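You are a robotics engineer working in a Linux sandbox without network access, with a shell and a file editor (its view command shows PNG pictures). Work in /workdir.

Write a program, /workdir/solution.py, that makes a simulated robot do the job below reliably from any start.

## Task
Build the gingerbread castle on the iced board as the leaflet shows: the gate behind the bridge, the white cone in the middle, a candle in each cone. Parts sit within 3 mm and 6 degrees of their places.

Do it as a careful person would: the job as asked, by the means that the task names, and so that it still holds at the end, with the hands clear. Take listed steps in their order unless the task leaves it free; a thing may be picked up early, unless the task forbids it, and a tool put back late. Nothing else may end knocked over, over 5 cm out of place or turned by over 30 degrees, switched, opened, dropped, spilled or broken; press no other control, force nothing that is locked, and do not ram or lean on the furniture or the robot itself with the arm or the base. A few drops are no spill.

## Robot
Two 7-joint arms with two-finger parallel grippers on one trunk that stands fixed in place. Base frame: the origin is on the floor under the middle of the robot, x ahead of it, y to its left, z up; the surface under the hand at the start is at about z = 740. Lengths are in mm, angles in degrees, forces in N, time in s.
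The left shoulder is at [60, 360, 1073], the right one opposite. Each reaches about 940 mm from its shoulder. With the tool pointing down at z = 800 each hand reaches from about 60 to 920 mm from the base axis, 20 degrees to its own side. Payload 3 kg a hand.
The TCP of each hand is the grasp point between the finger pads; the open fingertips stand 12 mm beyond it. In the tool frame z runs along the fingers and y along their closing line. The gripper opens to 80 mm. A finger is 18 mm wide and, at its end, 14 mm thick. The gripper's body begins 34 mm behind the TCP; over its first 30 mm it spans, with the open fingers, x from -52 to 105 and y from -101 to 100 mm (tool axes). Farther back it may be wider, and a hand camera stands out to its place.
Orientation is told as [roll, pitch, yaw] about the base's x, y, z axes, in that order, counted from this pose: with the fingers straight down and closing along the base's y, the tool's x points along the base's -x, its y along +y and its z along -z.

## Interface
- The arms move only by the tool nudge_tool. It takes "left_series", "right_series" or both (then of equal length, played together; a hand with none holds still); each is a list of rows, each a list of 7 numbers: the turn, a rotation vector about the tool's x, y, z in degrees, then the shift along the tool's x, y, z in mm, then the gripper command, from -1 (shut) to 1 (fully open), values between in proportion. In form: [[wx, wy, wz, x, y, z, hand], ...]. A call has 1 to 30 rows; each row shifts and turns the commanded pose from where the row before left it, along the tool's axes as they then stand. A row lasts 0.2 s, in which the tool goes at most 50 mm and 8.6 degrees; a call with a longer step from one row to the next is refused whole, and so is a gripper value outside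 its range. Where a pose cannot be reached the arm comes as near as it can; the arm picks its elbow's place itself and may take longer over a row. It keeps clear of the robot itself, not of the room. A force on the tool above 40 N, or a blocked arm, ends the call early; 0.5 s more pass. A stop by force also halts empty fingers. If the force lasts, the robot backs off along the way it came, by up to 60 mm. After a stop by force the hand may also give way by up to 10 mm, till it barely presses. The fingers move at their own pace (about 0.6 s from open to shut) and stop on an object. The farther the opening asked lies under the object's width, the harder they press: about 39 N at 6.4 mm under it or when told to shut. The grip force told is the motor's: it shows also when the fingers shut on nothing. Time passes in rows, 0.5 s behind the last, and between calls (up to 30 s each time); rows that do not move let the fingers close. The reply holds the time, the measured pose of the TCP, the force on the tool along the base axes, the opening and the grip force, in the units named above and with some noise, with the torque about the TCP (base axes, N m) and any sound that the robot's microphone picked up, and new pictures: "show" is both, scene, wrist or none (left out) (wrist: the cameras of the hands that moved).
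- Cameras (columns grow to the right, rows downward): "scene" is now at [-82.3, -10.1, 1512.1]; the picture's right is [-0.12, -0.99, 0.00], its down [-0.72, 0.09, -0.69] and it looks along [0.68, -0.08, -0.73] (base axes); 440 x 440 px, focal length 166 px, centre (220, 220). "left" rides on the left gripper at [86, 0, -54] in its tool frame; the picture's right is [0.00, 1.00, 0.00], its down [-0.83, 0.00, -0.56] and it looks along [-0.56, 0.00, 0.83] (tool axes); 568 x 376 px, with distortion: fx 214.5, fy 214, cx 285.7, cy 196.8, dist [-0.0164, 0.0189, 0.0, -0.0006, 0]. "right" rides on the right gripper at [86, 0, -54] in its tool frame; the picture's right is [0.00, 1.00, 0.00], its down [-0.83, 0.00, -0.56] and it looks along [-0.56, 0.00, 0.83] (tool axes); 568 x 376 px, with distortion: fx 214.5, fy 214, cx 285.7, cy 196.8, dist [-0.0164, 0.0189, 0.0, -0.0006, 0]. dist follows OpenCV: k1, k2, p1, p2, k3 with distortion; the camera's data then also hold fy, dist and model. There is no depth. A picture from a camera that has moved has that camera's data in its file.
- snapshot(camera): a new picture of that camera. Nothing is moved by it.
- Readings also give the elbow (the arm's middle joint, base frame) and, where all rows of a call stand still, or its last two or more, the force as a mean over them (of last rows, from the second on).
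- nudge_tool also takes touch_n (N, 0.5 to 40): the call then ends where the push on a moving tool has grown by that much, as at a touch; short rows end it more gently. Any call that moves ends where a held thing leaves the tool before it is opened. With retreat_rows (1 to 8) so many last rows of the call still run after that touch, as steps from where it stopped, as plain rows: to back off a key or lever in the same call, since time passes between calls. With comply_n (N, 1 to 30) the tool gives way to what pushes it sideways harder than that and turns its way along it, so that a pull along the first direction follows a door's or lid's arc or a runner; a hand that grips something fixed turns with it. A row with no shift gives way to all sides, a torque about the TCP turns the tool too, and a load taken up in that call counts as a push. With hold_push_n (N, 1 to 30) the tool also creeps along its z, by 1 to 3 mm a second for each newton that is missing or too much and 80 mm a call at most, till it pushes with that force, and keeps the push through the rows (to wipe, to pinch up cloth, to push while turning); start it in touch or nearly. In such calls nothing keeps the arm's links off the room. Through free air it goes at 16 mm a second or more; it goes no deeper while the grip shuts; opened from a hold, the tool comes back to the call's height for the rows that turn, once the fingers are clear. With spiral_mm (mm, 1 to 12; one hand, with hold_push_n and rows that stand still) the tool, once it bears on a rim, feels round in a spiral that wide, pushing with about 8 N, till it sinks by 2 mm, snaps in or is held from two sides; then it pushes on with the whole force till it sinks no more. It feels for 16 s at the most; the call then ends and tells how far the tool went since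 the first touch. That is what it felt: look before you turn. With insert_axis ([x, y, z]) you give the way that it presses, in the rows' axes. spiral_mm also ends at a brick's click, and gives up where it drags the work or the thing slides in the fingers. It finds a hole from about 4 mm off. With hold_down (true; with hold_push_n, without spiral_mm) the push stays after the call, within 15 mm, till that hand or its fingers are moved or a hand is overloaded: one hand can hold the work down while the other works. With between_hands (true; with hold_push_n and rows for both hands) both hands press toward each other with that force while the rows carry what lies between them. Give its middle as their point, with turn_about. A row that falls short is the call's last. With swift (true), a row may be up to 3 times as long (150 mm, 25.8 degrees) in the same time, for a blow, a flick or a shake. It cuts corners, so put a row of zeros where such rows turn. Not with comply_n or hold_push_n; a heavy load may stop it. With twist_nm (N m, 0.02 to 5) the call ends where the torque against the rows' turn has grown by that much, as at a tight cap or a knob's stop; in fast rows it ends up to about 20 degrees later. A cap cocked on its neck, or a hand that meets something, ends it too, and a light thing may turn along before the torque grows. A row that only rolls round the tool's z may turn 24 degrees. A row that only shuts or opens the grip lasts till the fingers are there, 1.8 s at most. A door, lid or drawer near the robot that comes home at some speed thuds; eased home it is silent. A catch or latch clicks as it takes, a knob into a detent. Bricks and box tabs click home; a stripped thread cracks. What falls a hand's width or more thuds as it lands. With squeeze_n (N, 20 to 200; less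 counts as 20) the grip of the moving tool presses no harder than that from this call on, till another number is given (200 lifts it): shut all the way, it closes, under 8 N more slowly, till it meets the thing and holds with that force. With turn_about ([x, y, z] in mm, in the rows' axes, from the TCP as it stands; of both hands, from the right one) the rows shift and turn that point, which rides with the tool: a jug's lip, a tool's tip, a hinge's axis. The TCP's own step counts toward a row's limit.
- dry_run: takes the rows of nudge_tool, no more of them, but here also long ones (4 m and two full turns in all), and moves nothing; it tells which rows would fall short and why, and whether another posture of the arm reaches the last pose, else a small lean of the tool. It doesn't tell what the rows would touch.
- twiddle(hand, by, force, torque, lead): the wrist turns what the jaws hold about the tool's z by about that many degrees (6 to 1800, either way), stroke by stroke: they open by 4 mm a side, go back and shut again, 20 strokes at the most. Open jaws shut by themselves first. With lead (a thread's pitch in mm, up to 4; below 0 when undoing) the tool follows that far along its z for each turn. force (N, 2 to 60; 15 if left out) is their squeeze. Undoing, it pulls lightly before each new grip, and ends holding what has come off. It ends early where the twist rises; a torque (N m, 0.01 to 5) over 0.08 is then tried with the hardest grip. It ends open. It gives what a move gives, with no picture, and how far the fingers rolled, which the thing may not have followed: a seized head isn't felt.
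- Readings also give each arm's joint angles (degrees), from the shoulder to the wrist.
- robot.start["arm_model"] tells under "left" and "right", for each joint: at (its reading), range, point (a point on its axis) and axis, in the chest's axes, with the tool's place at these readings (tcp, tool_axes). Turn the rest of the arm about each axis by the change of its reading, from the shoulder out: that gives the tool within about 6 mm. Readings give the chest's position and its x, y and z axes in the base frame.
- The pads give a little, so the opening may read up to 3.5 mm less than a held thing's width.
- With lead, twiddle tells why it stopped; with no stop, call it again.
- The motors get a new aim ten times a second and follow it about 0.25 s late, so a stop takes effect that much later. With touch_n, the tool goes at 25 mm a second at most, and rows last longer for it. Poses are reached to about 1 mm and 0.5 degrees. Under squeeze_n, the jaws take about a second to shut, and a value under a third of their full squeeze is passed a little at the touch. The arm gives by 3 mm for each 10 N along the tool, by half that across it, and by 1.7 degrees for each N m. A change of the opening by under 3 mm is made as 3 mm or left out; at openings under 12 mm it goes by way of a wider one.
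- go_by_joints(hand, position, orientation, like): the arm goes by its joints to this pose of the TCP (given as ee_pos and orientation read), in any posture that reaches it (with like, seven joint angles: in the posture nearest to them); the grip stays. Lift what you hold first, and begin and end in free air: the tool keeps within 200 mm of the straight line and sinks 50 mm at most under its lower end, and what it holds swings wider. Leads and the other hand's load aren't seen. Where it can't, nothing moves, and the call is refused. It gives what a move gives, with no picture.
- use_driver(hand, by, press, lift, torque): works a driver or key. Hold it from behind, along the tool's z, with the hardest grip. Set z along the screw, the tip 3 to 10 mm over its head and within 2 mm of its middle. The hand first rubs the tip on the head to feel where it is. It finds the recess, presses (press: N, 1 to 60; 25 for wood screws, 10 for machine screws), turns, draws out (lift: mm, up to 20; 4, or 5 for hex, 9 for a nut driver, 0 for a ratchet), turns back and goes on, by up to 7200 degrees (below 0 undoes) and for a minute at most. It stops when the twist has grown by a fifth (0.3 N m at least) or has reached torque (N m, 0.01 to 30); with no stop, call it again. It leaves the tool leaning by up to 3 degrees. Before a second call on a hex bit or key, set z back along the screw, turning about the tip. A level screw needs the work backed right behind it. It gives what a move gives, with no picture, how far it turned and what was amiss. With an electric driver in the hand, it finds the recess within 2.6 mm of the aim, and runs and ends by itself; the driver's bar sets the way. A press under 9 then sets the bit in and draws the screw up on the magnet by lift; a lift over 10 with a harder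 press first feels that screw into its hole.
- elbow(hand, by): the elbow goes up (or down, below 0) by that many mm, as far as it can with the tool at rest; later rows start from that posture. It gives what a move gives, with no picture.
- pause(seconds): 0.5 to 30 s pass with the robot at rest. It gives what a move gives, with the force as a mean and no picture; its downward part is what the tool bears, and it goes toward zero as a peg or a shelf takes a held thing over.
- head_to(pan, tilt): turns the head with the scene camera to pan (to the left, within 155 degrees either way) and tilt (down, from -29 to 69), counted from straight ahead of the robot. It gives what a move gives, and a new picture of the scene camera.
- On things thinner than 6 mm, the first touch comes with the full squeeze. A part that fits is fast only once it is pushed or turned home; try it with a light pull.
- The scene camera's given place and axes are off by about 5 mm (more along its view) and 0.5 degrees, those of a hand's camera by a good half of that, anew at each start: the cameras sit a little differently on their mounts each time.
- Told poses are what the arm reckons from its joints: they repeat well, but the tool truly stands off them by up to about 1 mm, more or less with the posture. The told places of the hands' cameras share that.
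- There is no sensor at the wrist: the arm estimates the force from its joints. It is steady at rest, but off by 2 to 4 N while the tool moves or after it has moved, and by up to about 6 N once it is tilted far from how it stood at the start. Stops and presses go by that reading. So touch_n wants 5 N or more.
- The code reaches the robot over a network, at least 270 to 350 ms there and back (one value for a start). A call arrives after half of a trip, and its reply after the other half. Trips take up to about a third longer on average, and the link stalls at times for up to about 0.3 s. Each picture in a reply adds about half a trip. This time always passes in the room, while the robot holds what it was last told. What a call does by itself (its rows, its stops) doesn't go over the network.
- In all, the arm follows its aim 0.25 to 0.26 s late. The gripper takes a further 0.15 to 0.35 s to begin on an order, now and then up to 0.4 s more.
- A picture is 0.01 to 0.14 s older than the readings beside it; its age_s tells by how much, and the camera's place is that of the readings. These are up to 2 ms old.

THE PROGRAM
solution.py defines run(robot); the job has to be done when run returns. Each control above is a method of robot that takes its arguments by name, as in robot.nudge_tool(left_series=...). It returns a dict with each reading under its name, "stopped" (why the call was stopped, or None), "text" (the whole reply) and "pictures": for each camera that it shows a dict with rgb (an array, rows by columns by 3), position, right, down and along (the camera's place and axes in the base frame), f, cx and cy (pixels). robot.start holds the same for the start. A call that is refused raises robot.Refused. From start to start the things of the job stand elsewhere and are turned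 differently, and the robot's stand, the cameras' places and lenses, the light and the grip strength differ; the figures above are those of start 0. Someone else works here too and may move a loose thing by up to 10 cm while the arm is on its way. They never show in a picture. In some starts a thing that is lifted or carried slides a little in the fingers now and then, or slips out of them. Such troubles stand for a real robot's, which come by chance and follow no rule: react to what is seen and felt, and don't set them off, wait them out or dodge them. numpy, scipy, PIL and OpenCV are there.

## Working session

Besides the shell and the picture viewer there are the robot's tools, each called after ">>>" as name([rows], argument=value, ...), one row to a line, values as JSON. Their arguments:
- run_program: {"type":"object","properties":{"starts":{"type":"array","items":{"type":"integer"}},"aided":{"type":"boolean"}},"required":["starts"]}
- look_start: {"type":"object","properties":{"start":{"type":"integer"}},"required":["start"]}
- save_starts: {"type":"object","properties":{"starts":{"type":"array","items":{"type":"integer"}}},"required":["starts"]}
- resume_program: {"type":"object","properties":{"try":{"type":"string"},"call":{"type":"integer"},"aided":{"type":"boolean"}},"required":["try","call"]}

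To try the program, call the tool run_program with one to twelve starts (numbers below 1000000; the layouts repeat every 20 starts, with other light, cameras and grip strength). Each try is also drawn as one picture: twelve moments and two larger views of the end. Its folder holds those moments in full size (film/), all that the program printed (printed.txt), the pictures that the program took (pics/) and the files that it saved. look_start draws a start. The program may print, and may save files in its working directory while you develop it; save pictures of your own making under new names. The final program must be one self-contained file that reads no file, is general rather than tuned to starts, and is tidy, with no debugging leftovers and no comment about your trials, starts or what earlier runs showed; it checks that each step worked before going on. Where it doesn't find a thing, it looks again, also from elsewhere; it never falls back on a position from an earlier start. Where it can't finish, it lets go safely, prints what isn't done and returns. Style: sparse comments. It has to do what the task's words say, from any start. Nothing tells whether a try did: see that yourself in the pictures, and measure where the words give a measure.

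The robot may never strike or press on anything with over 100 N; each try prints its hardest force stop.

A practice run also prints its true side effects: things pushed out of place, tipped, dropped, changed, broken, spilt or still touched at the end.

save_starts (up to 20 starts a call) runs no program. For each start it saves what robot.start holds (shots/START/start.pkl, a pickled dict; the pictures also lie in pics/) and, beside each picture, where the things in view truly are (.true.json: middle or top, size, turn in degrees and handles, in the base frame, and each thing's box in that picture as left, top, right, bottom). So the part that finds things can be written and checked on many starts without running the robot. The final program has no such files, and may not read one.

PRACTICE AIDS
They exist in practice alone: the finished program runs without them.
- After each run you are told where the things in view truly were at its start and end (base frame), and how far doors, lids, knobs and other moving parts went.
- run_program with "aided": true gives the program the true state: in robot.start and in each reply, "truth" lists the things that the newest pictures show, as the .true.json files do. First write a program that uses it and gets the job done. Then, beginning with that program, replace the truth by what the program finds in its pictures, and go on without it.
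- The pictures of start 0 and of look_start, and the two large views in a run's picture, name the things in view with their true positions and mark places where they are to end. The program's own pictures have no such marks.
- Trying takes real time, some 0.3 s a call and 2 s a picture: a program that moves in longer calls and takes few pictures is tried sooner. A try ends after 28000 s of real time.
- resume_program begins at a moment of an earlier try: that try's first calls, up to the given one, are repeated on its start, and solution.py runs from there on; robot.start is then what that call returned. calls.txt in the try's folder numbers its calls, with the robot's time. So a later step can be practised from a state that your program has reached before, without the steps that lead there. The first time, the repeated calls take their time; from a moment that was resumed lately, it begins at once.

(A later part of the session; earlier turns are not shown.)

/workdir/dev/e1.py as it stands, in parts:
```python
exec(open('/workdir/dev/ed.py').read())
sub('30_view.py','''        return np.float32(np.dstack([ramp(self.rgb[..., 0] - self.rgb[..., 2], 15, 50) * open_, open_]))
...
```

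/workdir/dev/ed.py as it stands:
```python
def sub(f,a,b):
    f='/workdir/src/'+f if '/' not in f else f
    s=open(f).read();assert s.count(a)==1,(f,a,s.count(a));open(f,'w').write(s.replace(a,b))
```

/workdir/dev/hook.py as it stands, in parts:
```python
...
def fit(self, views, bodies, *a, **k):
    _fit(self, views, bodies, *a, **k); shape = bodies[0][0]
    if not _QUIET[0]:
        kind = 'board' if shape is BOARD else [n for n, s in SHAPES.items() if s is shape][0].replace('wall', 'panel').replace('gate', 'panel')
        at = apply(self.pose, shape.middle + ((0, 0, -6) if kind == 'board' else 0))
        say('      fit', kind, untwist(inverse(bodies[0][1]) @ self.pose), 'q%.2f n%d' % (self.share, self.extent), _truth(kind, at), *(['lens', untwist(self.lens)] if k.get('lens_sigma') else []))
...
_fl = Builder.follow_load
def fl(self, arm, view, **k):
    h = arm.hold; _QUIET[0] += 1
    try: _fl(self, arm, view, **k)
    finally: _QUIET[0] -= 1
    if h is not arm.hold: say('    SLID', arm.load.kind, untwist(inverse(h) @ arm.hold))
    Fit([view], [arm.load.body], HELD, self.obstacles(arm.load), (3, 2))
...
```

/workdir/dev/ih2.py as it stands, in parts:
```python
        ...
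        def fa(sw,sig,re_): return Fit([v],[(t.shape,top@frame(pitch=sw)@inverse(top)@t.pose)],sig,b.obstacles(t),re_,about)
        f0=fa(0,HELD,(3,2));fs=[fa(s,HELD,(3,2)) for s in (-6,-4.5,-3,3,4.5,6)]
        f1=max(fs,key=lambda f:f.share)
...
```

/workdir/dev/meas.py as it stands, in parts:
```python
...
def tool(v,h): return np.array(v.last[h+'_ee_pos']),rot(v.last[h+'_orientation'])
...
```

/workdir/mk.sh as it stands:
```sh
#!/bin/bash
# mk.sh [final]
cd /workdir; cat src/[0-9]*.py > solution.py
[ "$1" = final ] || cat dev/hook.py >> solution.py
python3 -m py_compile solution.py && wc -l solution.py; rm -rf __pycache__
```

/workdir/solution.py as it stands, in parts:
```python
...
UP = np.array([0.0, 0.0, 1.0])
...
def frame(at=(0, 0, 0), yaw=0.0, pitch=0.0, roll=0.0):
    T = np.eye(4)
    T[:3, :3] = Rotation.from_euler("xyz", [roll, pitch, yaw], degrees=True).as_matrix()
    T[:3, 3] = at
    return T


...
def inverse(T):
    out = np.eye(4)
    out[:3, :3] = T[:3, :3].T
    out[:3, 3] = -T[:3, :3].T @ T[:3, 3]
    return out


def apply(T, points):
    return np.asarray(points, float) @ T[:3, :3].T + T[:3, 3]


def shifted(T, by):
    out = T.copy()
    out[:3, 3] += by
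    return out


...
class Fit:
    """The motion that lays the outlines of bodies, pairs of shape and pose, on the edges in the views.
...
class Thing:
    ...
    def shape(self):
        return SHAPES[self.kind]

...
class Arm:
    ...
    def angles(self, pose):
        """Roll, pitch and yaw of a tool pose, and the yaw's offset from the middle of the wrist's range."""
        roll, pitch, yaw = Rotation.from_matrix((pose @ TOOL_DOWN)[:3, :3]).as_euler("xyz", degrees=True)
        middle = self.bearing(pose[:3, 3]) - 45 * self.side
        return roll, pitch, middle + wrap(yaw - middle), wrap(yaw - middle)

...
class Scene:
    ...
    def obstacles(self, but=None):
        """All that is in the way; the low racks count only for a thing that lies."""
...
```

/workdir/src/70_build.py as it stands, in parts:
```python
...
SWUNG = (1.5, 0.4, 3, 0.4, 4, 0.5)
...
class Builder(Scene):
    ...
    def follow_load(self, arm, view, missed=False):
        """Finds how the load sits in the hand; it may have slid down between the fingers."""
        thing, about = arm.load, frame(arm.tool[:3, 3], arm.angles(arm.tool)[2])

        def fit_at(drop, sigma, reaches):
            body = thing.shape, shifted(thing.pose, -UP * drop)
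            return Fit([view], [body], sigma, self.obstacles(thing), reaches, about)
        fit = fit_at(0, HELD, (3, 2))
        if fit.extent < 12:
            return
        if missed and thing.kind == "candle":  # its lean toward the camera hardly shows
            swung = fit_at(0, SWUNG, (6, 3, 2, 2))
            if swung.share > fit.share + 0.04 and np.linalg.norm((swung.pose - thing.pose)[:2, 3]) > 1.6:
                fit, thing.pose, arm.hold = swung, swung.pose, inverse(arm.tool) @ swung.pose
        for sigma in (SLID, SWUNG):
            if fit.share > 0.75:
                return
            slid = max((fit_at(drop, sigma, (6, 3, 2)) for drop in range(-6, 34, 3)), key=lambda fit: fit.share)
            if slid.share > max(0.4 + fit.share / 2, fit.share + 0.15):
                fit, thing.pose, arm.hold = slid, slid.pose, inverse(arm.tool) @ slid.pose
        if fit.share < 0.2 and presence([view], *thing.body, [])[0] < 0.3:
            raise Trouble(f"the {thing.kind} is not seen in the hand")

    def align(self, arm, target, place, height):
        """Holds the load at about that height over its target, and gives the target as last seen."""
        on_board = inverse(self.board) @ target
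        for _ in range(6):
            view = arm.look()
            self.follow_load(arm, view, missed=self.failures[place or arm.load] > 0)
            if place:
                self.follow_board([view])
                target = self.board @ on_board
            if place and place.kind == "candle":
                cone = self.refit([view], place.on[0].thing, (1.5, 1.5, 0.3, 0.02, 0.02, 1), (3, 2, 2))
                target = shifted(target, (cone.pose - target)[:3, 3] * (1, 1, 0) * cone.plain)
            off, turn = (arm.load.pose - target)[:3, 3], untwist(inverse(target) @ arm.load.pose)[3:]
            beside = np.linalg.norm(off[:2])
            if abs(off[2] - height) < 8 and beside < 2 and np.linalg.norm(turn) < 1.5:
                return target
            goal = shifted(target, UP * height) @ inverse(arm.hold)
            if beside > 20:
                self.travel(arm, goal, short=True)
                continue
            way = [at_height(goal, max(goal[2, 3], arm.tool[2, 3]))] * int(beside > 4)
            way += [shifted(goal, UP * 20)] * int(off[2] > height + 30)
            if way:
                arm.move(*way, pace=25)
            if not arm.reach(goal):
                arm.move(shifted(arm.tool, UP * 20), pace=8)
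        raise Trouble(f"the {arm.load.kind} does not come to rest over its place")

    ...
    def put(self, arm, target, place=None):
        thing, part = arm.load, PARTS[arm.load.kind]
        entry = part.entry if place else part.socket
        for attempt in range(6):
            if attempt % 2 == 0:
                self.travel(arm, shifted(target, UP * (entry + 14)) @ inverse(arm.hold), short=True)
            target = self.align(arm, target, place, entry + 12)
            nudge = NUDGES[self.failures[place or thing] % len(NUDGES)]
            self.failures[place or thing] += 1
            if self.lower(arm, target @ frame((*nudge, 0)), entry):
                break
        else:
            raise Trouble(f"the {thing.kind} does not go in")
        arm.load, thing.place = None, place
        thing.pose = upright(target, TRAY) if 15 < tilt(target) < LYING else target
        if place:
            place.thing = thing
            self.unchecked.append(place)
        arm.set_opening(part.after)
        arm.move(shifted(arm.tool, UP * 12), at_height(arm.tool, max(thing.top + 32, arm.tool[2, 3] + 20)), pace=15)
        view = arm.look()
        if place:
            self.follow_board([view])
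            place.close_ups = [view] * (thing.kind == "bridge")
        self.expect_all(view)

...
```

```bash
cd /workdir; sed -i 's/fs=\[fa(s,HELD,(3,2)) for s in (-6,-4.5,-3,3,4.5,6)\]/fs=[fa(s,SWUNG,(3,2,2)) for s in (-6,-3,0,3,6)]/' dev/ih2.py; (PART="0 2" python3 dev/ih2.py 043 042 017 034 031 > dev/o0.txt &  PART="1 2" python3 dev/ih2.py 043 042 017 034 031 > dev/o1.txt; wait); cat dev/o0.txt dev/o1.txt | wc -l; cat dev/o0.txt dev/o1.txt | awk '$6>0.04 && ($8>1.6||$8<-1.6)' | cut -c1-130
```

```text
264
042t101 159 p0 0.78 0.87 0.09 foot -3.0 -0.0 0.1 3.7 0.72 0.74 0.87 0.86 0.85 
042t101 160 p0 0.79 0.88 0.09 foot -3.5 -0.0 0.6 3.6 0.74 0.79 0.87 0.88 0.85 
042t101 162 p0 0.76 0.87 0.11 foot -3.7 -0.0 0.6 3.8 0.69 0.75 0.86 0.87 0.85 
042t101 163 p0 0.79 0.89 0.10 foot -3.8 -0.0 0.7 3.8 0.72 0.76 0.86 0.89 0.83 
042t101 165 p0 0.76 0.87 0.11 foot -3.8 -0.0 0.7 3.9 0.69 0.75 0.86 0.87 0.84 
042t101 166 p0 0.78 0.87 0.09 foot -3.8 -0.0 0.7 3.8 0.71 0.76 0.86 0.87 0.84 
042t101 168 p0 0.77 0.87 0.10 foot -3.9 -0.0 0.8 4.0 0.70 0.74 0.86 0.87 0.86 
042t101 169 p0 0.76 0.87 0.12 foot -3.5 -0.0 0.5 3.4 0.69 0.74 0.85 0.87 0.86 
042t101 171 p0 0.76 0.87 0.12 foot -3.9 -0.0 0.8 3.9 0.69 0.75 0.86 0.87 0.86 
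042t101 172 p0 0.73 0.87 0.14 foot -4.0 -0.0 0.9 4.1 0.65 0.72 0.85 0.87 0.85 
042t101 174 p0 0.73 0.87 0.14 foot -4.3 -0.0 1.2 4.4 0.67 0.74 0.84 0.87 0.84 
042t101 175 p0 0.73 0.85 0.12 foot -4.1 -0.0 1.0 4.3 0.67 0.73 0.84 0.85 0.85 
042t101 177 p0 0.73 0.87 0.14 foot -3.4 -0.0 0.2 4.3 0.75 0.75 0.87 0.86 0.86 
042t101 178 p0 0.75 0.88 0.12 foot -3.5 -0.0 0.2 4.2 0.71 0.76 0.88 0.85 0.86 
042t101 179 p0 0.70 0.87 0.17 foot -3.6 -0.1 0.5 4.5 0.72 0.73 0.87 0.85 0.86 
042t126 138 p-10 0.74 0.87 0.13 foot 2.5 -0.0 0.1 2.4 0.87 0.87 0.86 0.68 0.62 T mid [ 1.07 -0.22  0.56] tilt 0
042t126 153 p-9 0.78 0.86 0.08 foot 1.7 0.0 -0.2 1.7 0.83 0.86 0.82 0.68 0.65 
017t132 115 p0 0.79 0.84 0.05 foot 1.7 0.0 -0.4 1.8 0.74 0.84 0.84 0.69 0.62 T mid [ 0.11 -0.42  0.23] tilt 0
031t173 116 p0 0.77 0.82 0.06 foot 1.8 0.0 -0.7 1.9 0.69 0.82 0.82 0.79 0.61 
031t175 131 p-2 0.79 0.87 0.08 foot 1.8 -0.0 -0.7 1.9 0.82 0.87 0.83 0.71 0.65 
031t175 132 p-2 0.73 0.81 0.08 foot 3.0 0.2 -1.3 3.1 0.81 0.79 0.77 0.67 0.59 
031t175 133 p-2 0.76 0.83 0.07 foot 2.9 0.1 -1.5 3.1 0.83 0.83 0.82 0.71 0.61 
031t177 134 p0 0.80 0.89 0.09 foot 1.8 0.1 -0.9 1.9 0.81 0.89 0.88 0.71 0.62 
031t179 106 p0 0.77 0.88 0.11 foot 1.9 0.0 -0.0 1.8 0.87 0.88 0.87 0.72 0.64 
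031t179 121 p0 0.81 0.86 0.06 foot 1.7 0.0 -0.0 0.5 0.86 0.82 0.83 0.65 0.63 
043t117 111 p-9 0.81 0.86 0.05 foot 2.1 -0.1 -0.4 2.6 0.82 0.86 0.84 0.72 0.68 T mid [-0.01  0.03  0.08] tilt 0
043t117 136 p10 0.55 0.75 0.20 foot 5.2 0.0 0.6 5.7 0.75 0.61 0.54 0.49 0.44 T mid [2.14 0.16 0.  ] tilt 5
043t117 137 p9 0.58 0.76 0.19 foot 5.4 -0.0 0.5 5.7 0.76 0.64 0.56 0.51 0.43 T mid [ 2.02 -0.15 -0.39] tilt 6
043t117 139 p9 0.55 0.80 0.25 foot 5.4 0.0 0.5 5.9 0.80 0.61 0.58 0.49 0.44 T mid [2.31 0.25 0.01] tilt 6
043t117 140 p10 0.54 0.85 0.32 foot 5.6 0.0 0.2 6.1 0.85 0.63 0.56 0.47 0.42 T mid [ 2.37  0.14 -0.4 ] tilt 5
043t117 141 p9 0.56 0.78 0.22 foot 5.4 0.0 0.5 5.8 0.78 0.64 0.55 0.49 0.44 T mid [ 2.37 -0.17  0.31] tilt 6
043t117 143 p9 0.58 0.80 0.22 foot 5.3 -0.0 0.6 5.7 0.80 0.60 0.60 0.50 0.46 T mid [2.49 0.02 0.11] tilt 6
043t117 144 p10 0.53 0.79 0.26 foot 5.4 0.0 0.5 5.7 0.79 0.61 0.57 0.49 0.46 T mid [2.22 0.41 0.1 ] tilt 5
043t117 146 p10 0.58 0.76 0.18 foot 5.4 0.0 0.6 5.8 0.76 0.67 0.57 0.55 0.47 T mid [ 1.9  -0.51 -0.4 ] tilt 6
043t117 147 p10 0.54 0.84 0.30 foot 5.7 -0.1 0.2 6.3 0.84 0.64 0.57 0.47 0.42 T mid [ 2.25 -0.2  -0.19] tilt 6
043t117 148 p10 0.58 0.84 0.26 foot 5.6 -0.0 0.3 6.2 0.84 0.70 0.62 0.54 0.46 T mid [ 1.71  0.09 -0.29] tilt 6
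043t117 150 p9 0.58 0.76 0.19 foot 5.7 0.0 0.5 6.0 0.76 0.62 0.57 0.50 0.44 T mid [ 2.5   0.47 -0.19] tilt 6
043t117 151 p9 0.52 0.73 0.21 foot 5.5 -0.0 0.8 6.0 0.73 0.63 0.54 0.50 0.46 T mid [ 2.18  0.11 -0.49] tilt 6
043t117 153 p10 0.56 0.77 0.21 foot 5.6 0.0 0.7 6.1 0.77 0.64 0.57 0.50 0.44 T mid [ 2.08 -0.42 -0.4 ] tilt 6
043t117 154 p10 0.56 0.78 0.21 foot 5.6 -0.0 0.8 6.2 0.78 0.65 0.59 0.49 0.44 T mid [2.   0.64 0.5 ] tilt 6
043t117 156 p10 0.51 0.79 0.29 foot 5.8 -0.1 0.4 6.4 0.79 0.60 0.53 0.41 0.38 T mid [2.31 0.   0.1 ] tilt 6
043t117 157 p9 0.50 0.79 0.28 foot 5.8 -0.0 0.4 6.4 0.79 0.59 0.50 0.41 0.39 T mid [ 1.68 -0.16  0.51] tilt 7
043t117 158 p10 0.56 0.80 0.24 foot 5.6 0.1 0.8 6.0 0.80 0.63 0.55 0.46 0.42 T mid [1.79 0.65 0.71] tilt 6
043t117 159 p10 0.48 0.78 0.30 foot 5.9 -0.1 0.3 6.5 0.78 0.59 0.51 0.42 0.36 T mid [2.03 0.12 0.6 ] tilt 6
043t117 160 p9 0.49 0.77 0.29 foot 6.0 -0.0 0.2 6.7 0.77 0.60 0.51 0.42 0.37 T mid [ 2.06 -0.19  0.51] tilt 6
043t117 161 p10 0.56 0.79 0.23 foot 5.9 0.0 0.4 6.4 0.79 0.65 0.57 0.49 0.45 T mid [ 1.95 -0.47 -0.4 ] tilt 6
043t117 162 p10 0.49 0.79 0.31 foot 5.7 -0.1 0.6 6.0 0.79 0.58 0.51 0.42 0.37 T mid [2.03 0.29 0.5 ] tilt 6
043t117 163 p9 0.53 0.78 0.24 foot 5.9 -0.1 0.4 6.5 0.78 0.60 0.52 0.45 0.40 T mid [ 2.25  0.01 -0.19] tilt 6
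043t117 164 p10 0.51 0.76 0.25 foot 5.8 -0.1 0.5 6.3 0.76 0.59 0.50 0.41 0.40 T mid [ 2.23 -0.23 -0.3 ] tilt 6
043t117 165 p9 0.55 0.78 0.23 foot 5.9 0.0 0.5 6.4 0.78 0.63 0.58 0.49 0.45 T mid [ 1.95 -0.14  0.31] tilt 7
043t117 166 p10 0.47 0.78 0.31 foot 5.9 -0.1 0.4 6.4 0.78 0.58 0.50 0.40 0.38 T mid [2.09 0.62 0.5 ] tilt 6
043t117 167 p9 0.51 0.78 0.26 foot 6.1 -0.1 0.1 6.7 0.78 0.65 0.57 0.48 0.40 T mid [ 2.04  0.51 -0.19] tilt 6
043t117 168 p9 0.50 0.77 0.27 foot 5.8 -0.1 0.5 6.3 0.77 0.59 0.53 0.43 0.38 T mid [ 1.76 -0.34 -0.09] tilt 6
043t117 169 p10 0.57 0.82 0.25 foot 5.7 0.0 0.6 6.1 0.82 0.68 0.58 0.49 0.44 T mid [1.61 0.01 0.1 ] tilt 6
043t117 170 p9 0.50 0.77 0.27 foot 5.5 -0.1 0.8 5.9 0.77 0.60 0.53 0.45 0.38 T mid [2.05 0.5  0.81] tilt 6
043t117 171 p9 0.50 0.75 0.25 foot 5.7 -0.1 0.6 6.2 0.75 0.60 0.52 0.46 0.40 T mid [ 1.7  -0.28  0.21] tilt 6
043t117 172 p10 0.58 0.81 0.23 foot 5.7 0.0 0.7 6.2 0.81 0.65 0.58 0.49 0.45 T mid [2.02 0.42 0.2 ] tilt 6
043t117 173 p9 0.53 0.78 0.25 foot 6.0 -0.1 0.2 6.7 0.78 0.61 0.53 0.48 0.41 T mid [1.69 0.13 0.71] tilt 6
043t117 174 p10 0.52 0.79 0.28 foot 5.7 -0.1 0.6 6.1 0.79 0.58 0.51 0.41 0.40 T mid [1.93 0.32 0.01] tilt 6
043t117 209 p0 0.69 0.77 0.08 foot 2.3 -0.0 0.3 1.6 0.77 0.77 0.76 0.62 0.59 
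042t112 165 p-10 0.66 0.85 0.19 foot 5.4 0.0 -0.3 5.4 0.85 0.81 0.66 0.59 0.55 
042t112 166 p-9 0.67 0.86 0.19 foot 4.2 0.0 0.3 4.6 0.86 0.86 0.68 0.61 0.55 
042t112 168 p-10 0.65 0.86 0.21 foot 5.3 0.0 -0.3 5.4 0.86 0.86 0.68 0.59 0.52 
042t112 169 p-6 0.80 0.87 0.07 foot 2.1 0.1 -1.4 2.2 0.84 0.87 0.85 0.73 0.60 
034t190 111 p0 0.72 0.82 0.10 foot 1.8 -0.0 -0.2 1.7 0.74 0.82 0.81 0.64 0.57 
034t190 116 p0 0.78 0.83 0.05 foot 1.8 0.0 -0.6 2.0 0.75 0.83 0.83 0.79 0.57 
034t192 115 p0 0.76 0.86 0.10 foot 1.8 -0.0 -0.1 1.9 0.83 0.86 0.84 0.70 0.63 
034t192 120 p0 0.77 0.85 0.07 foot 1.7 -0.1 -0.2 1.6 0.84 0.85 0.84 0.65 0.59 
031t174 136 p0 0.81 0.86 0.05 foot 2.0 -0.0 -0.8 1.1 0.86 0.85 0.81 0.69 0.59 
031t176 122 p0 0.78 0.86 0.09 foot 1.7 0.0 -0.3 1.4 0.75 0.86 0.84 0.67 0.62 
031t178 106 p0 0.78 0.86 0.08 foot 1.7 0.1 -0.2 1.9 0.74 0.86 0.84 0.72 0.64 
031t178 116 p0 0.68 0.86 0.18 foot 2.5 -0.1 0.3 1.8 0.86 0.86 0.83 0.67 0.61 
```

```bash
cd /workdir; python3 - <<'E'
exec(open('dev/ed.py').read())
sub('src/70_build.py','''        thing, about = arm.load, frame(arm.tool[:3, 3], arm.angles(arm.tool)[2])

        def fit_at(drop, sigma, reaches):
            body = thing.shape, shifted(thing.pose, -UP * drop)
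            return Fit([view], [body], sigma, self.obstacles(thing), reaches, about)
''','''        thing, yaw = arm.load, arm.angles(arm.tool)[2]

        def fit_at(drop, sigma, reaches, swing=0):
            top = frame(apply(thing.pose, UP * thing.shape.height), yaw)
            body = thing.shape, shifted(top @ frame(pitch=swing) @ inverse(top) @ thing.pose, -UP * drop)
            return Fit([view], [body], sigma, self.obstacles(thing), reaches, frame(arm.tool[:3, 3], yaw))
''')
sub('src/70_build.py','''        if missed and thing.kind == "candle":  # its lean toward the camera hardly shows
            swung = fit_at(0, SWUNG, (6, 3, 2, 2))
            if swung.share > fit.share + 0.04 and np.linalg.norm((swung.pose - thing.pose)[:2, 3]) > 1.6:
''','''        if missed and thing.kind == "candle":  # its lean toward the camera shows only at its foot
            swung = max((fit_at(0, SWUNG, (3, 2, 2), swing) for swing in range(-6, 7, 3)), key=lambda fit: fit.share)
            if swung.share > fit.share + 0.05 and np.linalg.norm((swung.pose - thing.pose)[:2, 3]) > 2.5:
''')
sub('src/70_build.py','''"""Finds how the load sits in the hand; it may have slid down between the fingers."""''','''"""Finds how the load sits in the hand; it may have slid down or swung between the fingers."""''')
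E
awk 'length>120' src/*.py; ./mk.sh final; cp solution.py final_v17.py; rm -rf src_v17; cp -r src src_v17; ./mk.sh; cat dev/r7.py >> solution.py; python3 -c "import ast;ast.parse(open('solution.py').read())"
```

```text
1890 solution.py
2008 solution.py
```

>>> run_program(starts=[117,101,112,126], aided=true)

```text
start 117: the program ran to its end; ended at 1326 s after 655 calls; force stops 0; side effects: none; picture: runs/044_start117/film.png
truly, at the start (base frame, mm): iced cake board middle [709.0, -93.0, 749.0], turned -83.0 degrees; big gingerbread tower middle [820.0, 212.0, 800.0], turned -88.0 degrees; grooved gingerbread tower middle [816.0, 302.0, 790.0], turned -88.0 degrees; grooved gingerbread tower middle [824.0, 122.0, 790.0], turned -88.0 degrees; grooved gingerbread tower middle [736.0, 298.0, 790.0], turned 2.0 degrees; grooved gingerbread tower middle [744.0, 118.0, 790.0], turned 92.0 degrees; gingerbread gate panel middle [768.0, -432.0, 777.0], turned -89.0 degrees; gingerbread window panel middle [826.0, -431.0, 777.0], turned -89.0 degrees; gingerbread window panel middle [710.0, -433.0, 777.0], turned -89.0 degrees; gingerbread window panel middle [652.0, -434.0, 777.0], turned -89.0 degrees; pink wafer cone middle [659.0, 295.0, 769.0], turned -88.0 degrees; birthday candle middle [585.0, -355.0, 772.0], turned -89.0 degrees; pink wafer cone middle [667.0, 115.0, 769.0], turned -88.0 degrees; birthday candle middle [586.0, -395.0, 772.0], turned -89.0 degrees; pink wafer cone middle [587.0, 292.0, 769.0], turned -88.0 degrees; birthday candle middle [586.0, -435.0, 772.0], turned -89.0 degrees
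truly, at the end (base frame, mm): iced cake board middle [709.0, -93.0, 749.0], turned -83.0 degrees; big gingerbread tower middle [731.0, -90.0, 808.0], turned -82.0 degrees; grooved gingerbread tower middle [661.0, -36.0, 798.0], turned -82.0 degrees; grooved gingerbread tower middle [784.0, -20.0, 798.0], turned -173.0 degrees; grooved gingerbread tower middle [677.0, -159.0, 798.0], turned 7.0 degrees; grooved gingerbread tower middle [801.0, -143.0, 798.0], turned 97.0 degrees; gingerbread gate panel middle [670.0, -97.0, 791.0], turned -83.0 degrees; gingerbread window panel middle [724.0, -29.0, 791.0], turned -172.0 degrees; gingerbread window panel middle [793.0, -82.0, 791.0], turned -82.0 degrees; gingerbread window panel middle [738.0, -151.0, 791.0], turned -172.0 degrees; pink wafer cone middle [678.0, -160.0, 862.0], turned -5.0 degrees; birthday candle middle [678.0, -160.0, 901.0], turned -61.0 degrees; pink wafer cone middle [800.0, -143.0, 862.0], turned -110.0 degrees; birthday candle middle [800.0, -143.0, 901.0], turned -26.0 degrees; pink wafer cone middle [661.0, -36.0, 862.0], turned -35.0 degrees; birthday candle middle [784.0, -20.0, 901.0], turned 47.0 degrees
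Setback: harness 1.
Setback: harness 2.
Setback: harness 3.
Setback: harness 4.
Setback: harness 5.
Setback: not sitting right: candle, candle.
The castle is built.
calls [604, 178] clock 1326.3 cpu 80 MB 190

start 101: the program ran to its end; ended at 1234 s after 597 calls; force stops 0; side effects: none; picture: runs/044_start101/film.png
truly, at the start (base frame, mm): iced cake board middle [601.0, -133.0, 749.0], turned -100.0 degrees; big gingerbread tower middle [674.0, 157.0, 800.0], turned -97.0 degrees; grooved gingerbread tower middle [686.0, 246.0, 790.0], turned -97.0 degrees; grooved gingerbread tower middle [663.0, 67.0, 790.0], turned -97.0 degrees; grooved gingerbread tower middle [606.0, 256.0, 790.0], turned -7.0 degrees; grooved gingerbread tower middle [583.0, 78.0, 790.0], turned 83.0 degrees; gingerbread gate panel middle [625.0, -442.0, 777.0], turned -91.0 degrees; gingerbread window panel middle [683.0, -443.0, 777.0], turned -91.0 degrees; gingerbread window panel middle [567.0, -441.0, 777.0], turned -91.0 degrees; gingerbread window panel middle [509.0, -439.0, 777.0], turned -91.0 degrees; pink wafer cone middle [530.0, 266.0, 769.0], turned -97.0 degrees; birthday candle middle [444.0, -358.0, 772.0], turned -91.0 degrees; pink wafer cone middle [507.0, 87.0, 769.0], turned -97.0 degrees; birthday candle middle [444.0, -398.0, 772.0], turned -91.0 degrees; pink wafer cone middle [457.0, 275.0, 769.0], turned -97.0 degrees; birthday candle middle [443.0, -438.0, 772.0], turned -91.0 degrees
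truly, at the end (base frame, mm): iced cake board middle [601.0, -133.0, 749.0], turned -100.0 degrees; big gingerbread tower middle [623.0, -136.0, 808.0], turned -100.0 degrees; grooved gingerbread tower middle [552.0, -187.0, 798.0], turned -10.0 degrees; grooved gingerbread tower middle [674.0, -208.0, 798.0], turned 80.0 degrees; grooved gingerbread tower middle [573.0, -65.0, 798.0], turned -100.0 degrees; grooved gingerbread tower middle [695.0, -86.0, 798.0], turned 171.0 degrees; gingerbread gate panel middle [562.0, -126.0, 791.0], turned -100.0 degrees; gingerbread window panel middle [685.0, -147.0, 791.0], turned -100.0 degrees; gingerbread window panel middle [634.0, -76.0, 791.0], turned 170.0 degrees; gingerbread window panel middle [611.0, -198.0, 791.0], turned 170.0 degrees; pink wafer cone middle [573.0, -65.0, 862.0], turned -46.0 degrees; birthday candle middle [694.0, -86.0, 901.0], turned -67.0 degrees; pink wafer cone middle [694.0, -86.0, 862.0], turned -123.0 degrees; birthday candle middle [573.0, -64.0, 901.0], turned -46.0 degrees; pink wafer cone middle [551.0, -186.0, 862.0], turned -152.0 degrees; birthday candle middle [674.0, -209.0, 901.0], turned -87.0 degrees
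Setback: harness 1.
Setback: harness 2.
Setback: harness 3.
Setback: harness 4.
Setback: harness 5.
The castle is built.
calls [535, 155] clock 1233.7 cpu 62 MB 185

start 112: the program ran to its end; ended at 1153 s after 580 calls; force stops 0; side effects: none; picture: runs/044_start112/film.png
truly, at the start (base frame, mm): iced cake board middle [589.0, 13.0, 749.0], turned -83.0 degrees; big gingerbread tower middle [671.0, 332.0, 800.0], turned -87.0 degrees; grooved gingerbread tower middle [666.0, 422.0, 790.0], turned -87.0 degrees; grooved gingerbread tower middle [676.0, 242.0, 790.0], turned -87.0 degrees; grooved gingerbread tower middle [586.0, 418.0, 790.0], turned 3.0 degrees; grooved gingerbread tower middle [596.0, 238.0, 790.0], turned 93.0 degrees; gingerbread gate panel middle [633.0, -268.0, 777.0], turned -92.0 degrees; gingerbread window panel middle [691.0, -269.0, 777.0], turned -92.0 degrees; gingerbread window panel middle [575.0, -266.0, 777.0], turned -92.0 degrees; gingerbread window panel middle [517.0, -264.0, 777.0], turned -92.0 degrees; pink wafer cone middle [509.0, 413.0, 769.0], turned -87.0 degrees; pink wafer cone middle [519.0, 234.0, 769.0], turned -87.0 degrees; pink wafer cone middle [436.0, 409.0, 769.0], turned -87.0 degrees; pink wafer cone middle [441.0, 319.0, 769.0], turned -87.0 degrees; white wafer cone middle [514.0, 323.0, 769.0], turned -87.0 degrees; chocolate bridge middle [591.0, 328.0, 752.0], turned -87.0 degrees
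truly, at the end (base frame, mm): iced cake board middle [589.0, 13.0, 749.0], turned -83.0 degrees; big gingerbread tower middle [611.0, 16.0, 808.0], turned -82.0 degrees; grooved gingerbread tower middle [664.0, 86.0, 798.0], turned -173.0 degrees; grooved gingerbread tower middle [542.0, 69.0, 798.0], turned -82.0 degrees; grooved gingerbread tower middle [558.0, -53.0, 798.0], turned 7.0 degrees; grooved gingerbread tower middle [680.0, -38.0, 798.0], turned 97.0 degrees; gingerbread gate panel middle [549.0, 8.0, 791.0], turned -83.0 degrees; gingerbread window panel middle [603.0, 78.0, 791.0], turned -172.0 degrees; gingerbread window panel middle [619.0, -46.0, 791.0], turned -173.0 degrees; gingerbread window panel middle [672.0, 25.0, 791.0], turned -83.0 degrees; pink wafer cone middle [557.0, -53.0, 862.0], turned -125.0 degrees; birthday candle middle [542.0, 70.0, 901.0], turned -86.0 degrees; pink wafer cone middle [680.0, -37.0, 862.0], turned -110.0 degrees; birthday candle middle [557.0, -53.0, 901.0], turned -69.0 degrees; pink wafer cone middle [542.0, 69.0, 862.0], turned 145.0 degrees; birthday candle middle [665.0, 86.0, 901.0], turned -68.0 degrees
Setback: harness 1.
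Setback: harness 2.
Setback: harness 3.
Setback: harness 4.
Setback: harness 5.
The castle is built.
calls [534, 155] clock 1152.4 cpu 59 MB 183

start 126: the program ran to its end; ended at 1205 s after 600 calls; force stops 0; side effects: none; picture: runs/044_start126/film.png
truly, at the start (base frame, mm): iced cake board middle [548.0, -27.0, 749.0], turned -105.0 degrees; big gingerbread tower middle [637.0, 297.0, 800.0], turned -87.0 degrees; grooved gingerbread tower middle [631.0, 387.0, 790.0], turned -87.0 degrees; grooved gingerbread tower middle [642.0, 207.0, 790.0], turned -87.0 degrees; grooved gingerbread tower middle [552.0, 382.0, 790.0], turned 3.0 degrees; grooved gingerbread tower middle [562.0, 203.0, 790.0], turned 93.0 degrees; gingerbread gate panel middle [594.0, -412.0, 777.0], turned -93.0 degrees; gingerbread window panel middle [652.0, -415.0, 777.0], turned -93.0 degrees; gingerbread window panel middle [536.0, -409.0, 777.0], turned -93.0 degrees; gingerbread window panel middle [478.0, -406.0, 777.0], turned -93.0 degrees; pink wafer cone middle [475.0, 378.0, 769.0], turned -87.0 degrees; birthday candle middle [416.0, -323.0, 772.0], turned -93.0 degrees; pink wafer cone middle [486.0, 198.0, 769.0], turned -87.0 degrees; birthday candle middle [414.0, -363.0, 772.0], turned -93.0 degrees; pink wafer cone middle [402.0, 373.0, 769.0], turned -87.0 degrees; birthday candle middle [412.0, -403.0, 772.0], turned -93.0 degrees
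truly, at the end (base frame, mm): iced cake board middle [548.0, -27.0, 749.0], turned -105.0 degrees; big gingerbread tower middle [569.0, -33.0, 808.0], turned -105.0 degrees; grooved gingerbread tower middle [494.0, -77.0, 798.0], turned -15.0 degrees; grooved gingerbread tower middle [614.0, -108.0, 798.0], turned 77.0 degrees; grooved gingerbread tower middle [524.0, 43.0, 798.0], turned -104.0 degrees; grooved gingerbread tower middle [645.0, 11.0, 798.0], turned 165.0 degrees; gingerbread gate panel middle [510.0, -17.0, 791.0], turned -104.0 degrees; gingerbread window panel middle [629.0, -49.0, 791.0], turned -104.0 degrees; gingerbread window panel middle [585.0, 27.0, 791.0], turned -15.0 degrees; gingerbread window panel middle [554.0, -94.0, 791.0], turned 165.0 degrees; pink wafer cone middle [524.0, 43.0, 862.0], turned -36.0 degrees; birthday candle middle [568.0, -33.0, 921.0], turned -55.0 degrees; pink wafer cone middle [646.0, 11.0, 862.0], turned -117.0 degrees; birthday candle middle [646.0, 12.0, 901.0], turned -64.0 degrees; pink wafer cone middle [494.0, -77.0, 862.0], turned 168.0 degrees; birthday candle middle [524.0, 43.0, 901.0], turned -33.0 degrees
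Setback: harness 1.
Setback: harness 2.
Setback: harness 3.
Setback: harness 4.
Setback: harness 5.
The castle is built.
calls [534, 155] clock 1205.0 cpu 59 MB 186
```

```bash
cd /workdir; cp final_v17.py solution.py; for r in 117 101 112 126; do echo == $r; grep -n "PLAN.*candle\|SLID\|ASKEW\|TROUBLE\|feel True" runs/044_start$r/log.txt | awk '/PLAN.*candle/{p=1} p' | cut -c1-130; done
```

```text
== 117
375:PLAN 17 candle right direct cost 3.0 grasp 2 [-10.  45.] [-9.9 52.4] short 0.0 0.3s
386:TROUBLE harness 1 call 416
391:PLAN 17 candle right direct cost 3.0 grasp 2 [-10.  45.] [-9.9 52.4] short 0.0 0.3s
416:PLAN 16 candle right direct cost 0.0 grasp 0 [-0. 45.] [-0.  67.4] short 0.0 0.2s
427:TROUBLE harness 2 call 453
432:PLAN 16 candle right direct cost 0.0 grasp 0 [ 0. 45.] [-0.  67.4] short 0.0 0.2s
457:PLAN 18 candle right direct cost 4.2 grasp 2 [-10.  30.] [-10.   22.5] short 0.0 0.2s
468:TROUBLE harness 3 call 492
473:PLAN 18 candle right direct cost 6.4 grasp 1 [10. 30.] [ 10.  187.5] short 0.0 0.2s
484:TROUBLE harness 4 call 508
489:PLAN 18 candle right direct cost 6.4 grasp 1 [10. 45.] [ 10.  187.5] short 0.0 0.2s
514:PLAN 15 candle right direct cost 0.0 grasp 0 [ 0. 45.] [-0.  67.5] short 0.0 0.1s
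525:TROUBLE harness 5 call 547
530:PLAN 15 candle right direct cost 3.0 grasp 1 [10. 45.] [10.  82.5] short 0.0 0.1s
542:    SLID candle [ 0.9  0.   0.8 -0.  -0.9  0. ]
556:PLAN 19 candle right direct cost 3.0 grasp 0 [ 0. 30.] [ 0.  67.5] short 0.0 0.1s
585:  ASKEW 19 candle [-0.1  0.2 -0.1 -0.2  4.3 -0. ] T(d[ 67.7 -52.9 -21.3] yaw-72 tilt5)
586:  ASKEW 17 candle [-0.1 -0.  -0.  -3.5 -3.  -0. ] T(d[-1.6  0.4 -1.3] yaw-72 tilt5)
587:TROUBLE not sitting right: candle, candle call 603
588:PLAN 17 candle right direct cost 4.1 grasp 1 [10.3 96.7] [ 10.  142.5] short 0.0 0.1s
613:PLAN 19 candle right direct cost 3.3 grasp 0 [ 4.2 67.5] [-0.  67.5] short 0.0 0.1s
625:    SLID candle [ 2.6 -0.1 -1.3 -0.1 -3.1 -0. ]
637:    feel True err [ 0.8 -0.9 14. ] [-0.   0.  -0.3] F [-1.1, 0.9, 0.6]
639:    feel True err [ 0.3 -0.4 13.9] [ 0.3 -0.1  0.4] F [-0.2, 0.9, 0.0]
== 101
365:PLAN 18 candle right direct cost 0.0 grasp 0 [-0. 45.] [ 0.1 65.1] short 0.0 0.3s
376:TROUBLE harness 1 call 404
381:PLAN 18 candle right direct cost 0.0 grasp 0 [-0. 45.] [ 0.1 65.1] short 0.0 0.3s
406:PLAN 15 candle right direct cost 0.0 grasp 0 [-0. 45.] [ 0.1 80.3] short 0.0 0.2s
417:TROUBLE harness 2 call 443
422:PLAN 15 candle right direct cost 3.0 grasp 2 [-10.  45.] [-9.9 95.3] short 0.0 0.3s
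445:    feel True err [-0.   0.5  1. ] [-0.  -0.1  0.3] F [1.7, -0.3, 4.8]
448:PLAN 17 candle right direct cost 3.0 grasp 2 [-10.  45.] [-10.  50.] short 0.0 0.2s
459:TROUBLE harness 3 call 481
464:PLAN 17 candle right direct cost 3.0 grasp 2 [-10.  45.] [-10.  50.] short 0.0 0.2s
489:PLAN 16 candle right direct cost 3.0 grasp 2 [-10.  45.] [-9.9 80.1] short 0.0 0.2s
500:TROUBLE harness 4 call 521
505:PLAN 16 candle right direct cost 3.0 grasp 0 [-0. 30.] [ 0.  65.1] short 0.0 0.1s
530:PLAN 19 candle right direct cost 3.0 grasp 1 [10. 15.] [10. 65.] short 0.0 0.1s
541:TROUBLE harness 5 call 562
546:PLAN 19 candle right direct cost 3.0 grasp 1 [10. 30.] [10. 65.] short 0.0 0.1s
== 112
362:PLAN 18 candle left direct cost 0.0 grasp 0 [   0. -105.] [ -0.  -67.7] short 0.0 0.3s
373:TROUBLE harness 1 call 391
378:PLAN 18 candle right direct cost 0.0 grasp 0 [-0. 60.] [ 0.  82.3] short 0.0 0.3s
403:PLAN 17 candle right direct cost 0.0 grasp 0 [-0. 45.] [ 0.  67.5] short 0.0 0.3s
414:TROUBLE harness 2 call 427
419:PLAN 17 candle right direct cost 0.0 grasp 0 [-0. 45.] [ 0.  67.5] short 0.0 0.3s
444:PLAN 16 candle right direct cost 0.0 grasp 0 [-0. 60.] [ 0.  82.3] short 0.0 0.2s
455:TROUBLE harness 3 call 463
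460:PLAN 16 candle left direct cost 0.5 grasp 0 [  -0. -105.] [ -0.  -82.7] short 0.0 0.2s
485:PLAN 15 candle left direct cost 0.0 grasp 0 [   0. -105.] [ -0.  -82.7] short 0.0 0.2s
496:TROUBLE harness 4 call 504
501:PLAN 15 candle right direct cost 3.0 grasp 2 [-10.  75.] [-10.   82.3] short 0.0 0.2s
526:PLAN 19 candle right direct cost 3.0 grasp 1 [10. 60.] [10.  97.4] short 0.0 0.1s
537:TROUBLE harness 5 call 544
542:PLAN 19 candle right direct cost 3.0 grasp 1 [10. 60.] [10.  97.4] short 0.0 0.1s
== 126
365:PLAN 18 candle right direct cost 0.0 grasp 0 [ 0. 45.] [ 0.1 75.3] short 0.0 0.3s
376:TROUBLE harness 1 call 399
381:PLAN 18 candle right direct cost 0.0 grasp 0 [ 0. 45.] [ 0.1 75.3] short 0.0 0.3s
406:PLAN 15 candle right direct cost 0.0 grasp 0 [-0. 30.] [ 0.  90.2] short 0.0 0.2s
417:TROUBLE harness 2 call 437
422:PLAN 15 candle right direct cost 3.0 grasp 2 [-10.  45.] [-10.  105.2] short 0.0 0.3s
433:TROUBLE harness 3 call 456
438:PLAN 15 candle right direct cost 3.0 grasp 2 [-10.  45.] [-10.  105.2] short 0.0 0.3s
463:PLAN 17 candle right direct cost 3.0 grasp 2 [-10.  45.] [-10.   75.3] short 0.0 0.2s
474:TROUBLE harness 4 call 498
479:PLAN 17 candle right direct cost 3.0 grasp 0 [ 0. 30.] [ 0.  75.3] short 0.0 0.2s
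504:PLAN 16 candle right direct cost 3.0 grasp 0 [-0. 30.] [ 0.  75.3] short 0.0 0.1s
515:TROUBLE harness 5 call 540
520:PLAN 16 candle right direct cost 3.0 grasp 1 [10. 30.] [10.  60.3] short 0.0 0.2s
532:    SLID candle [ 0.2  0.1 -9.8 -0.  -0.1 -0. ]
544:    feel True err [ 0.1 -0.1  0.9] [ 0.  -0.2  0.1] F [-2.2, -2.0, 3.0]
547:PLAN 19 candle right direct cost 3.0 grasp 1 [10. 45.] [10.  90.4] short 0.0 0.1s
```

```bash
cd /workdir; sed -n 613,680p runs/044_start117/log.txt | cut -c1-170
```

```text
PLAN 19 candle right direct cost 3.3 grasp 0 [ 4.2 67.5] [-0.  67.5] short 0.0 0.1s
  look 170 right [731.9 -87.4 982.8] [ 0.   4.2 67.7] open 23.8 t=1268 elb [ 308. -273. 1267.]
      fit candle [-0.  -0.2 -0.   0.  -0.  -0. ] q0.84 n62 T(d[ 52.   68.3 -21.1] yaw47 tilt0)
      fit candle [-0.8 -0.3 -0.  -0.  -0.   0. ] q0.83 n62 T(d[ 52.3  69.  -21.2] yaw47 tilt0)
      fit candle [-0.5 -0.6 -0.  -0.6 -0.4 -0. ] q0.82 n62 T(d[ 52.2  69.  -21.2] yaw47 tilt0)
    GRIP candle tilt 4.3
    feel False err [ 0.2 -0.6  0.1] [-0.2 -0.  -0.2] F [-0.2, 1.6, 1.7]
  look 171 right [732.3 -88.5 927.3] [ 0.   4.2 67.7] open 23.8 t=1273 elb [ 318. -271. 1252.]
      fit candle [-0.   0.1 -0.  -0.  -0.   0. ] q0.78 n58 T(d[ 52.1  68.3 -21.1] yaw47 tilt0)
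      fit candle [-0.5  0.1 -0.1 -0.  -0.   0. ] q0.81 n58 T(d[ 52.3  68.7 -21.1] yaw47 tilt0)
      fit candle [-0.3  0.1 -0.1 -0.  -0.4  0. ] q0.81 n58 T(d[ 52.3  68.7 -21.1] yaw47 tilt0)
  look 172 right [730.4 -90.  999.4] [-0.4  0.  67.3] open 5.8 t=1280 elb [ 298. -283. 1283.]
    SLID candle [ 2.6 -0.1 -1.3 -0.1 -3.1 -0. ]
      fit candle [-0.  -0.   0.  -0.1  0.  -0. ] q0.81 n42 T(d[ 53.   68.6 -91.8] yaw47 tilt0)
      fit board [-0.   0.2  0.4  0.   0.  -0. ] q0.56 n1440 T(d[-0.5 -0.5 -0.4] yaw-83 tilt0)
      fit white cone [ 0.3  0.3  0.  -0.   0.   0. ] q0.69 n122 
    feel False err [ 0.3  0.9 -0.5] [-0.   0.   0.2] F [-2.3, 0.0, 0.3]
  look 173 right [731.4 -89.9 953.9] [ 0.1  3.  67.3] open 5.8 t=1285 elb [ 311. -276. 1264.]
      fit candle [-0.1  0.  -0.   0.  -0.  -0. ] q0.82 n42 T(d[ 52.2  68.9 -46.2] yaw47 tilt0)
      fit board [ 0.2 -0.1  0.5  0.   0.  -0. ] q0.58 n1356 T(d[-0.4 -0.3 -0.5] yaw-83 tilt0)
      fit white cone [0.3 0.3 0.  0.  0.  0. ] q0.69 n129 
    feel False err [ 0.3  0.  -0.3] [-0.   0.   0.2] F [-0.2, 0.0, 1.4]
    near err [-0.8  0.4  0.4] [-0.   0.  -0.3]
    stop right stopped in row 6 (right hand): touch [] [-1.1, 0.9, 0.6] t=1290 [731.8 -91.9 940.7] open 5.8
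    feel True err [ 0.8 -0.9 14. ] [-0.   0.  -0.3] F [-1.1, 0.9, 0.6]
    stop right stopped in row 5 (right hand): touch [] [-0.2, 0.9, 0.0] t=1292 [731.3 -91.4 940.6] open 5.8
    feel True err [ 0.3 -0.4 13.9] [ 0.3 -0.1  0.4] F [-0.2, 0.9, 0.0]
  look 174 right [730.3 -90.7 954.2] [-0.3  2.9 67.2] open 5.8 t=1294 elb [ 308. -273. 1267.]
      fit candle [-0.1  0.  -0.   0.  -0.  -0. ] q0.81 n42 T(d[ 69.2 -53.3 -46.5] yaw-26 tilt0)
      fit board [-0.1  0.   0.9  0.1 -0.   0. ] q0.57 n1358 T(d[-0.5 -0.3 -0.8] yaw-83 tilt0)
      fit white cone [ 0.1  0.4  0.  -0.  -0.   0. ] q0.72 n127 
    feel False err [ 0.5 -0.3  0.2] [-0.2  0.1  0.3] F [-0.3, 1.7, 1.0]
    near err [-0.7  0.8 -0.3] [-0.1  0.1 -0.2]
    feel False err [ 0.8 -0.1  0.2] [ 0.1 -0.3 -0.2] F [-1.0, 2.4, 2.6]
  look 175 right [730.4 -90.7 981.3] [ 0.   2.7 67.7] open 19.9 t=1304 elb [ 304. -275. 1273.]
      fit board [-0.1  0.3  0.3  0.   0.   0. ] q0.57 n1442 T(d[-0.7 -0.4 -0.3] yaw-83 tilt0)
  look 176 right [ 670.9 -113.7  983.9] [ 0.1  0.  21.8] open 79.6 t=1309 elb [ 250. -287. 1329.]
  look 177 right [ 729.3 -123.7  986.7] [-0.1 10.  86.8] open 79.6 t=1314 elb [ 300. -281. 1279.]
  look 178 right [706.1 -66.6 987.4] [ -0.1   9.8 -43.1] open 79.6 t=1319 elb [ 290. -256. 1280.]
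      fit board [ 0.3 -0.2  1.   0.   0.  -0. ] q0.60 n4488 T(d[-0.5 -0.1 -1. ] yaw-83 tilt0)
```

```bash
cd /workdir; python3 - <<'E'
exec(open('dev/ed.py').read())
sub('src/70_build.py','def align(self, arm, target, place, height):','def align(self, arm, target, place, height, missed):')
sub('src/70_build.py','self.follow_load(arm, view, missed=self.failures[place or arm.load] > 0)','self.follow_load(arm, view, missed)')
sub('src/70_build.py','target = self.align(arm, target, place, entry + 12)','target = self.align(arm, target, place, entry + 12, missed=attempt > 0)')
sub('dev/hook.py','def fl(self, arm, view, **k):','def fl(self, arm, view, *a, **k):')
sub('dev/hook.py','try: _fl(self, arm, view, **k)','try: _fl(self, arm, view, *a, **k)')
E
grep -n "align(" src/*.py; awk 'length>120' src/*.py; ./mk.sh final; cp solution.py final_v18.py; rm -rf src_v18; cp -r src src_v18; python3 -c "
import ast;ast.parse(open('solution.py').read())"; python3 -m pyflakes solution.py 2>&1 | head; grep -n "#" solution.py | grep -v -- "-----"; grep -n "open(\|pickle\|truth" solution.py
```

```text
src/70_build.py:265:    def align(self, arm, target, place, height, missed):
src/70_build.py:317:            target = self.align(arm, target, place, entry + 12, missed=attempt > 0)
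1890 solution.py
python3.13: No module named pyflakes
271:# The castle's frame lies on the icing over the middle pocket; the bridge is on its -y side.
1057:    if part.thin and tilt(pose) > LYING:  # only level fingers get round a thin thing on the ground
1426:        sure &= kind not in ("wall", "gate")  # in the castle their faces show only at a graze
1641:            if thing.lying and thing.kind == "candle":  # only fingertips that touch the ground get round it
1702:        if missed and thing.kind == "candle":  # its lean toward the camera shows only at its foot
```

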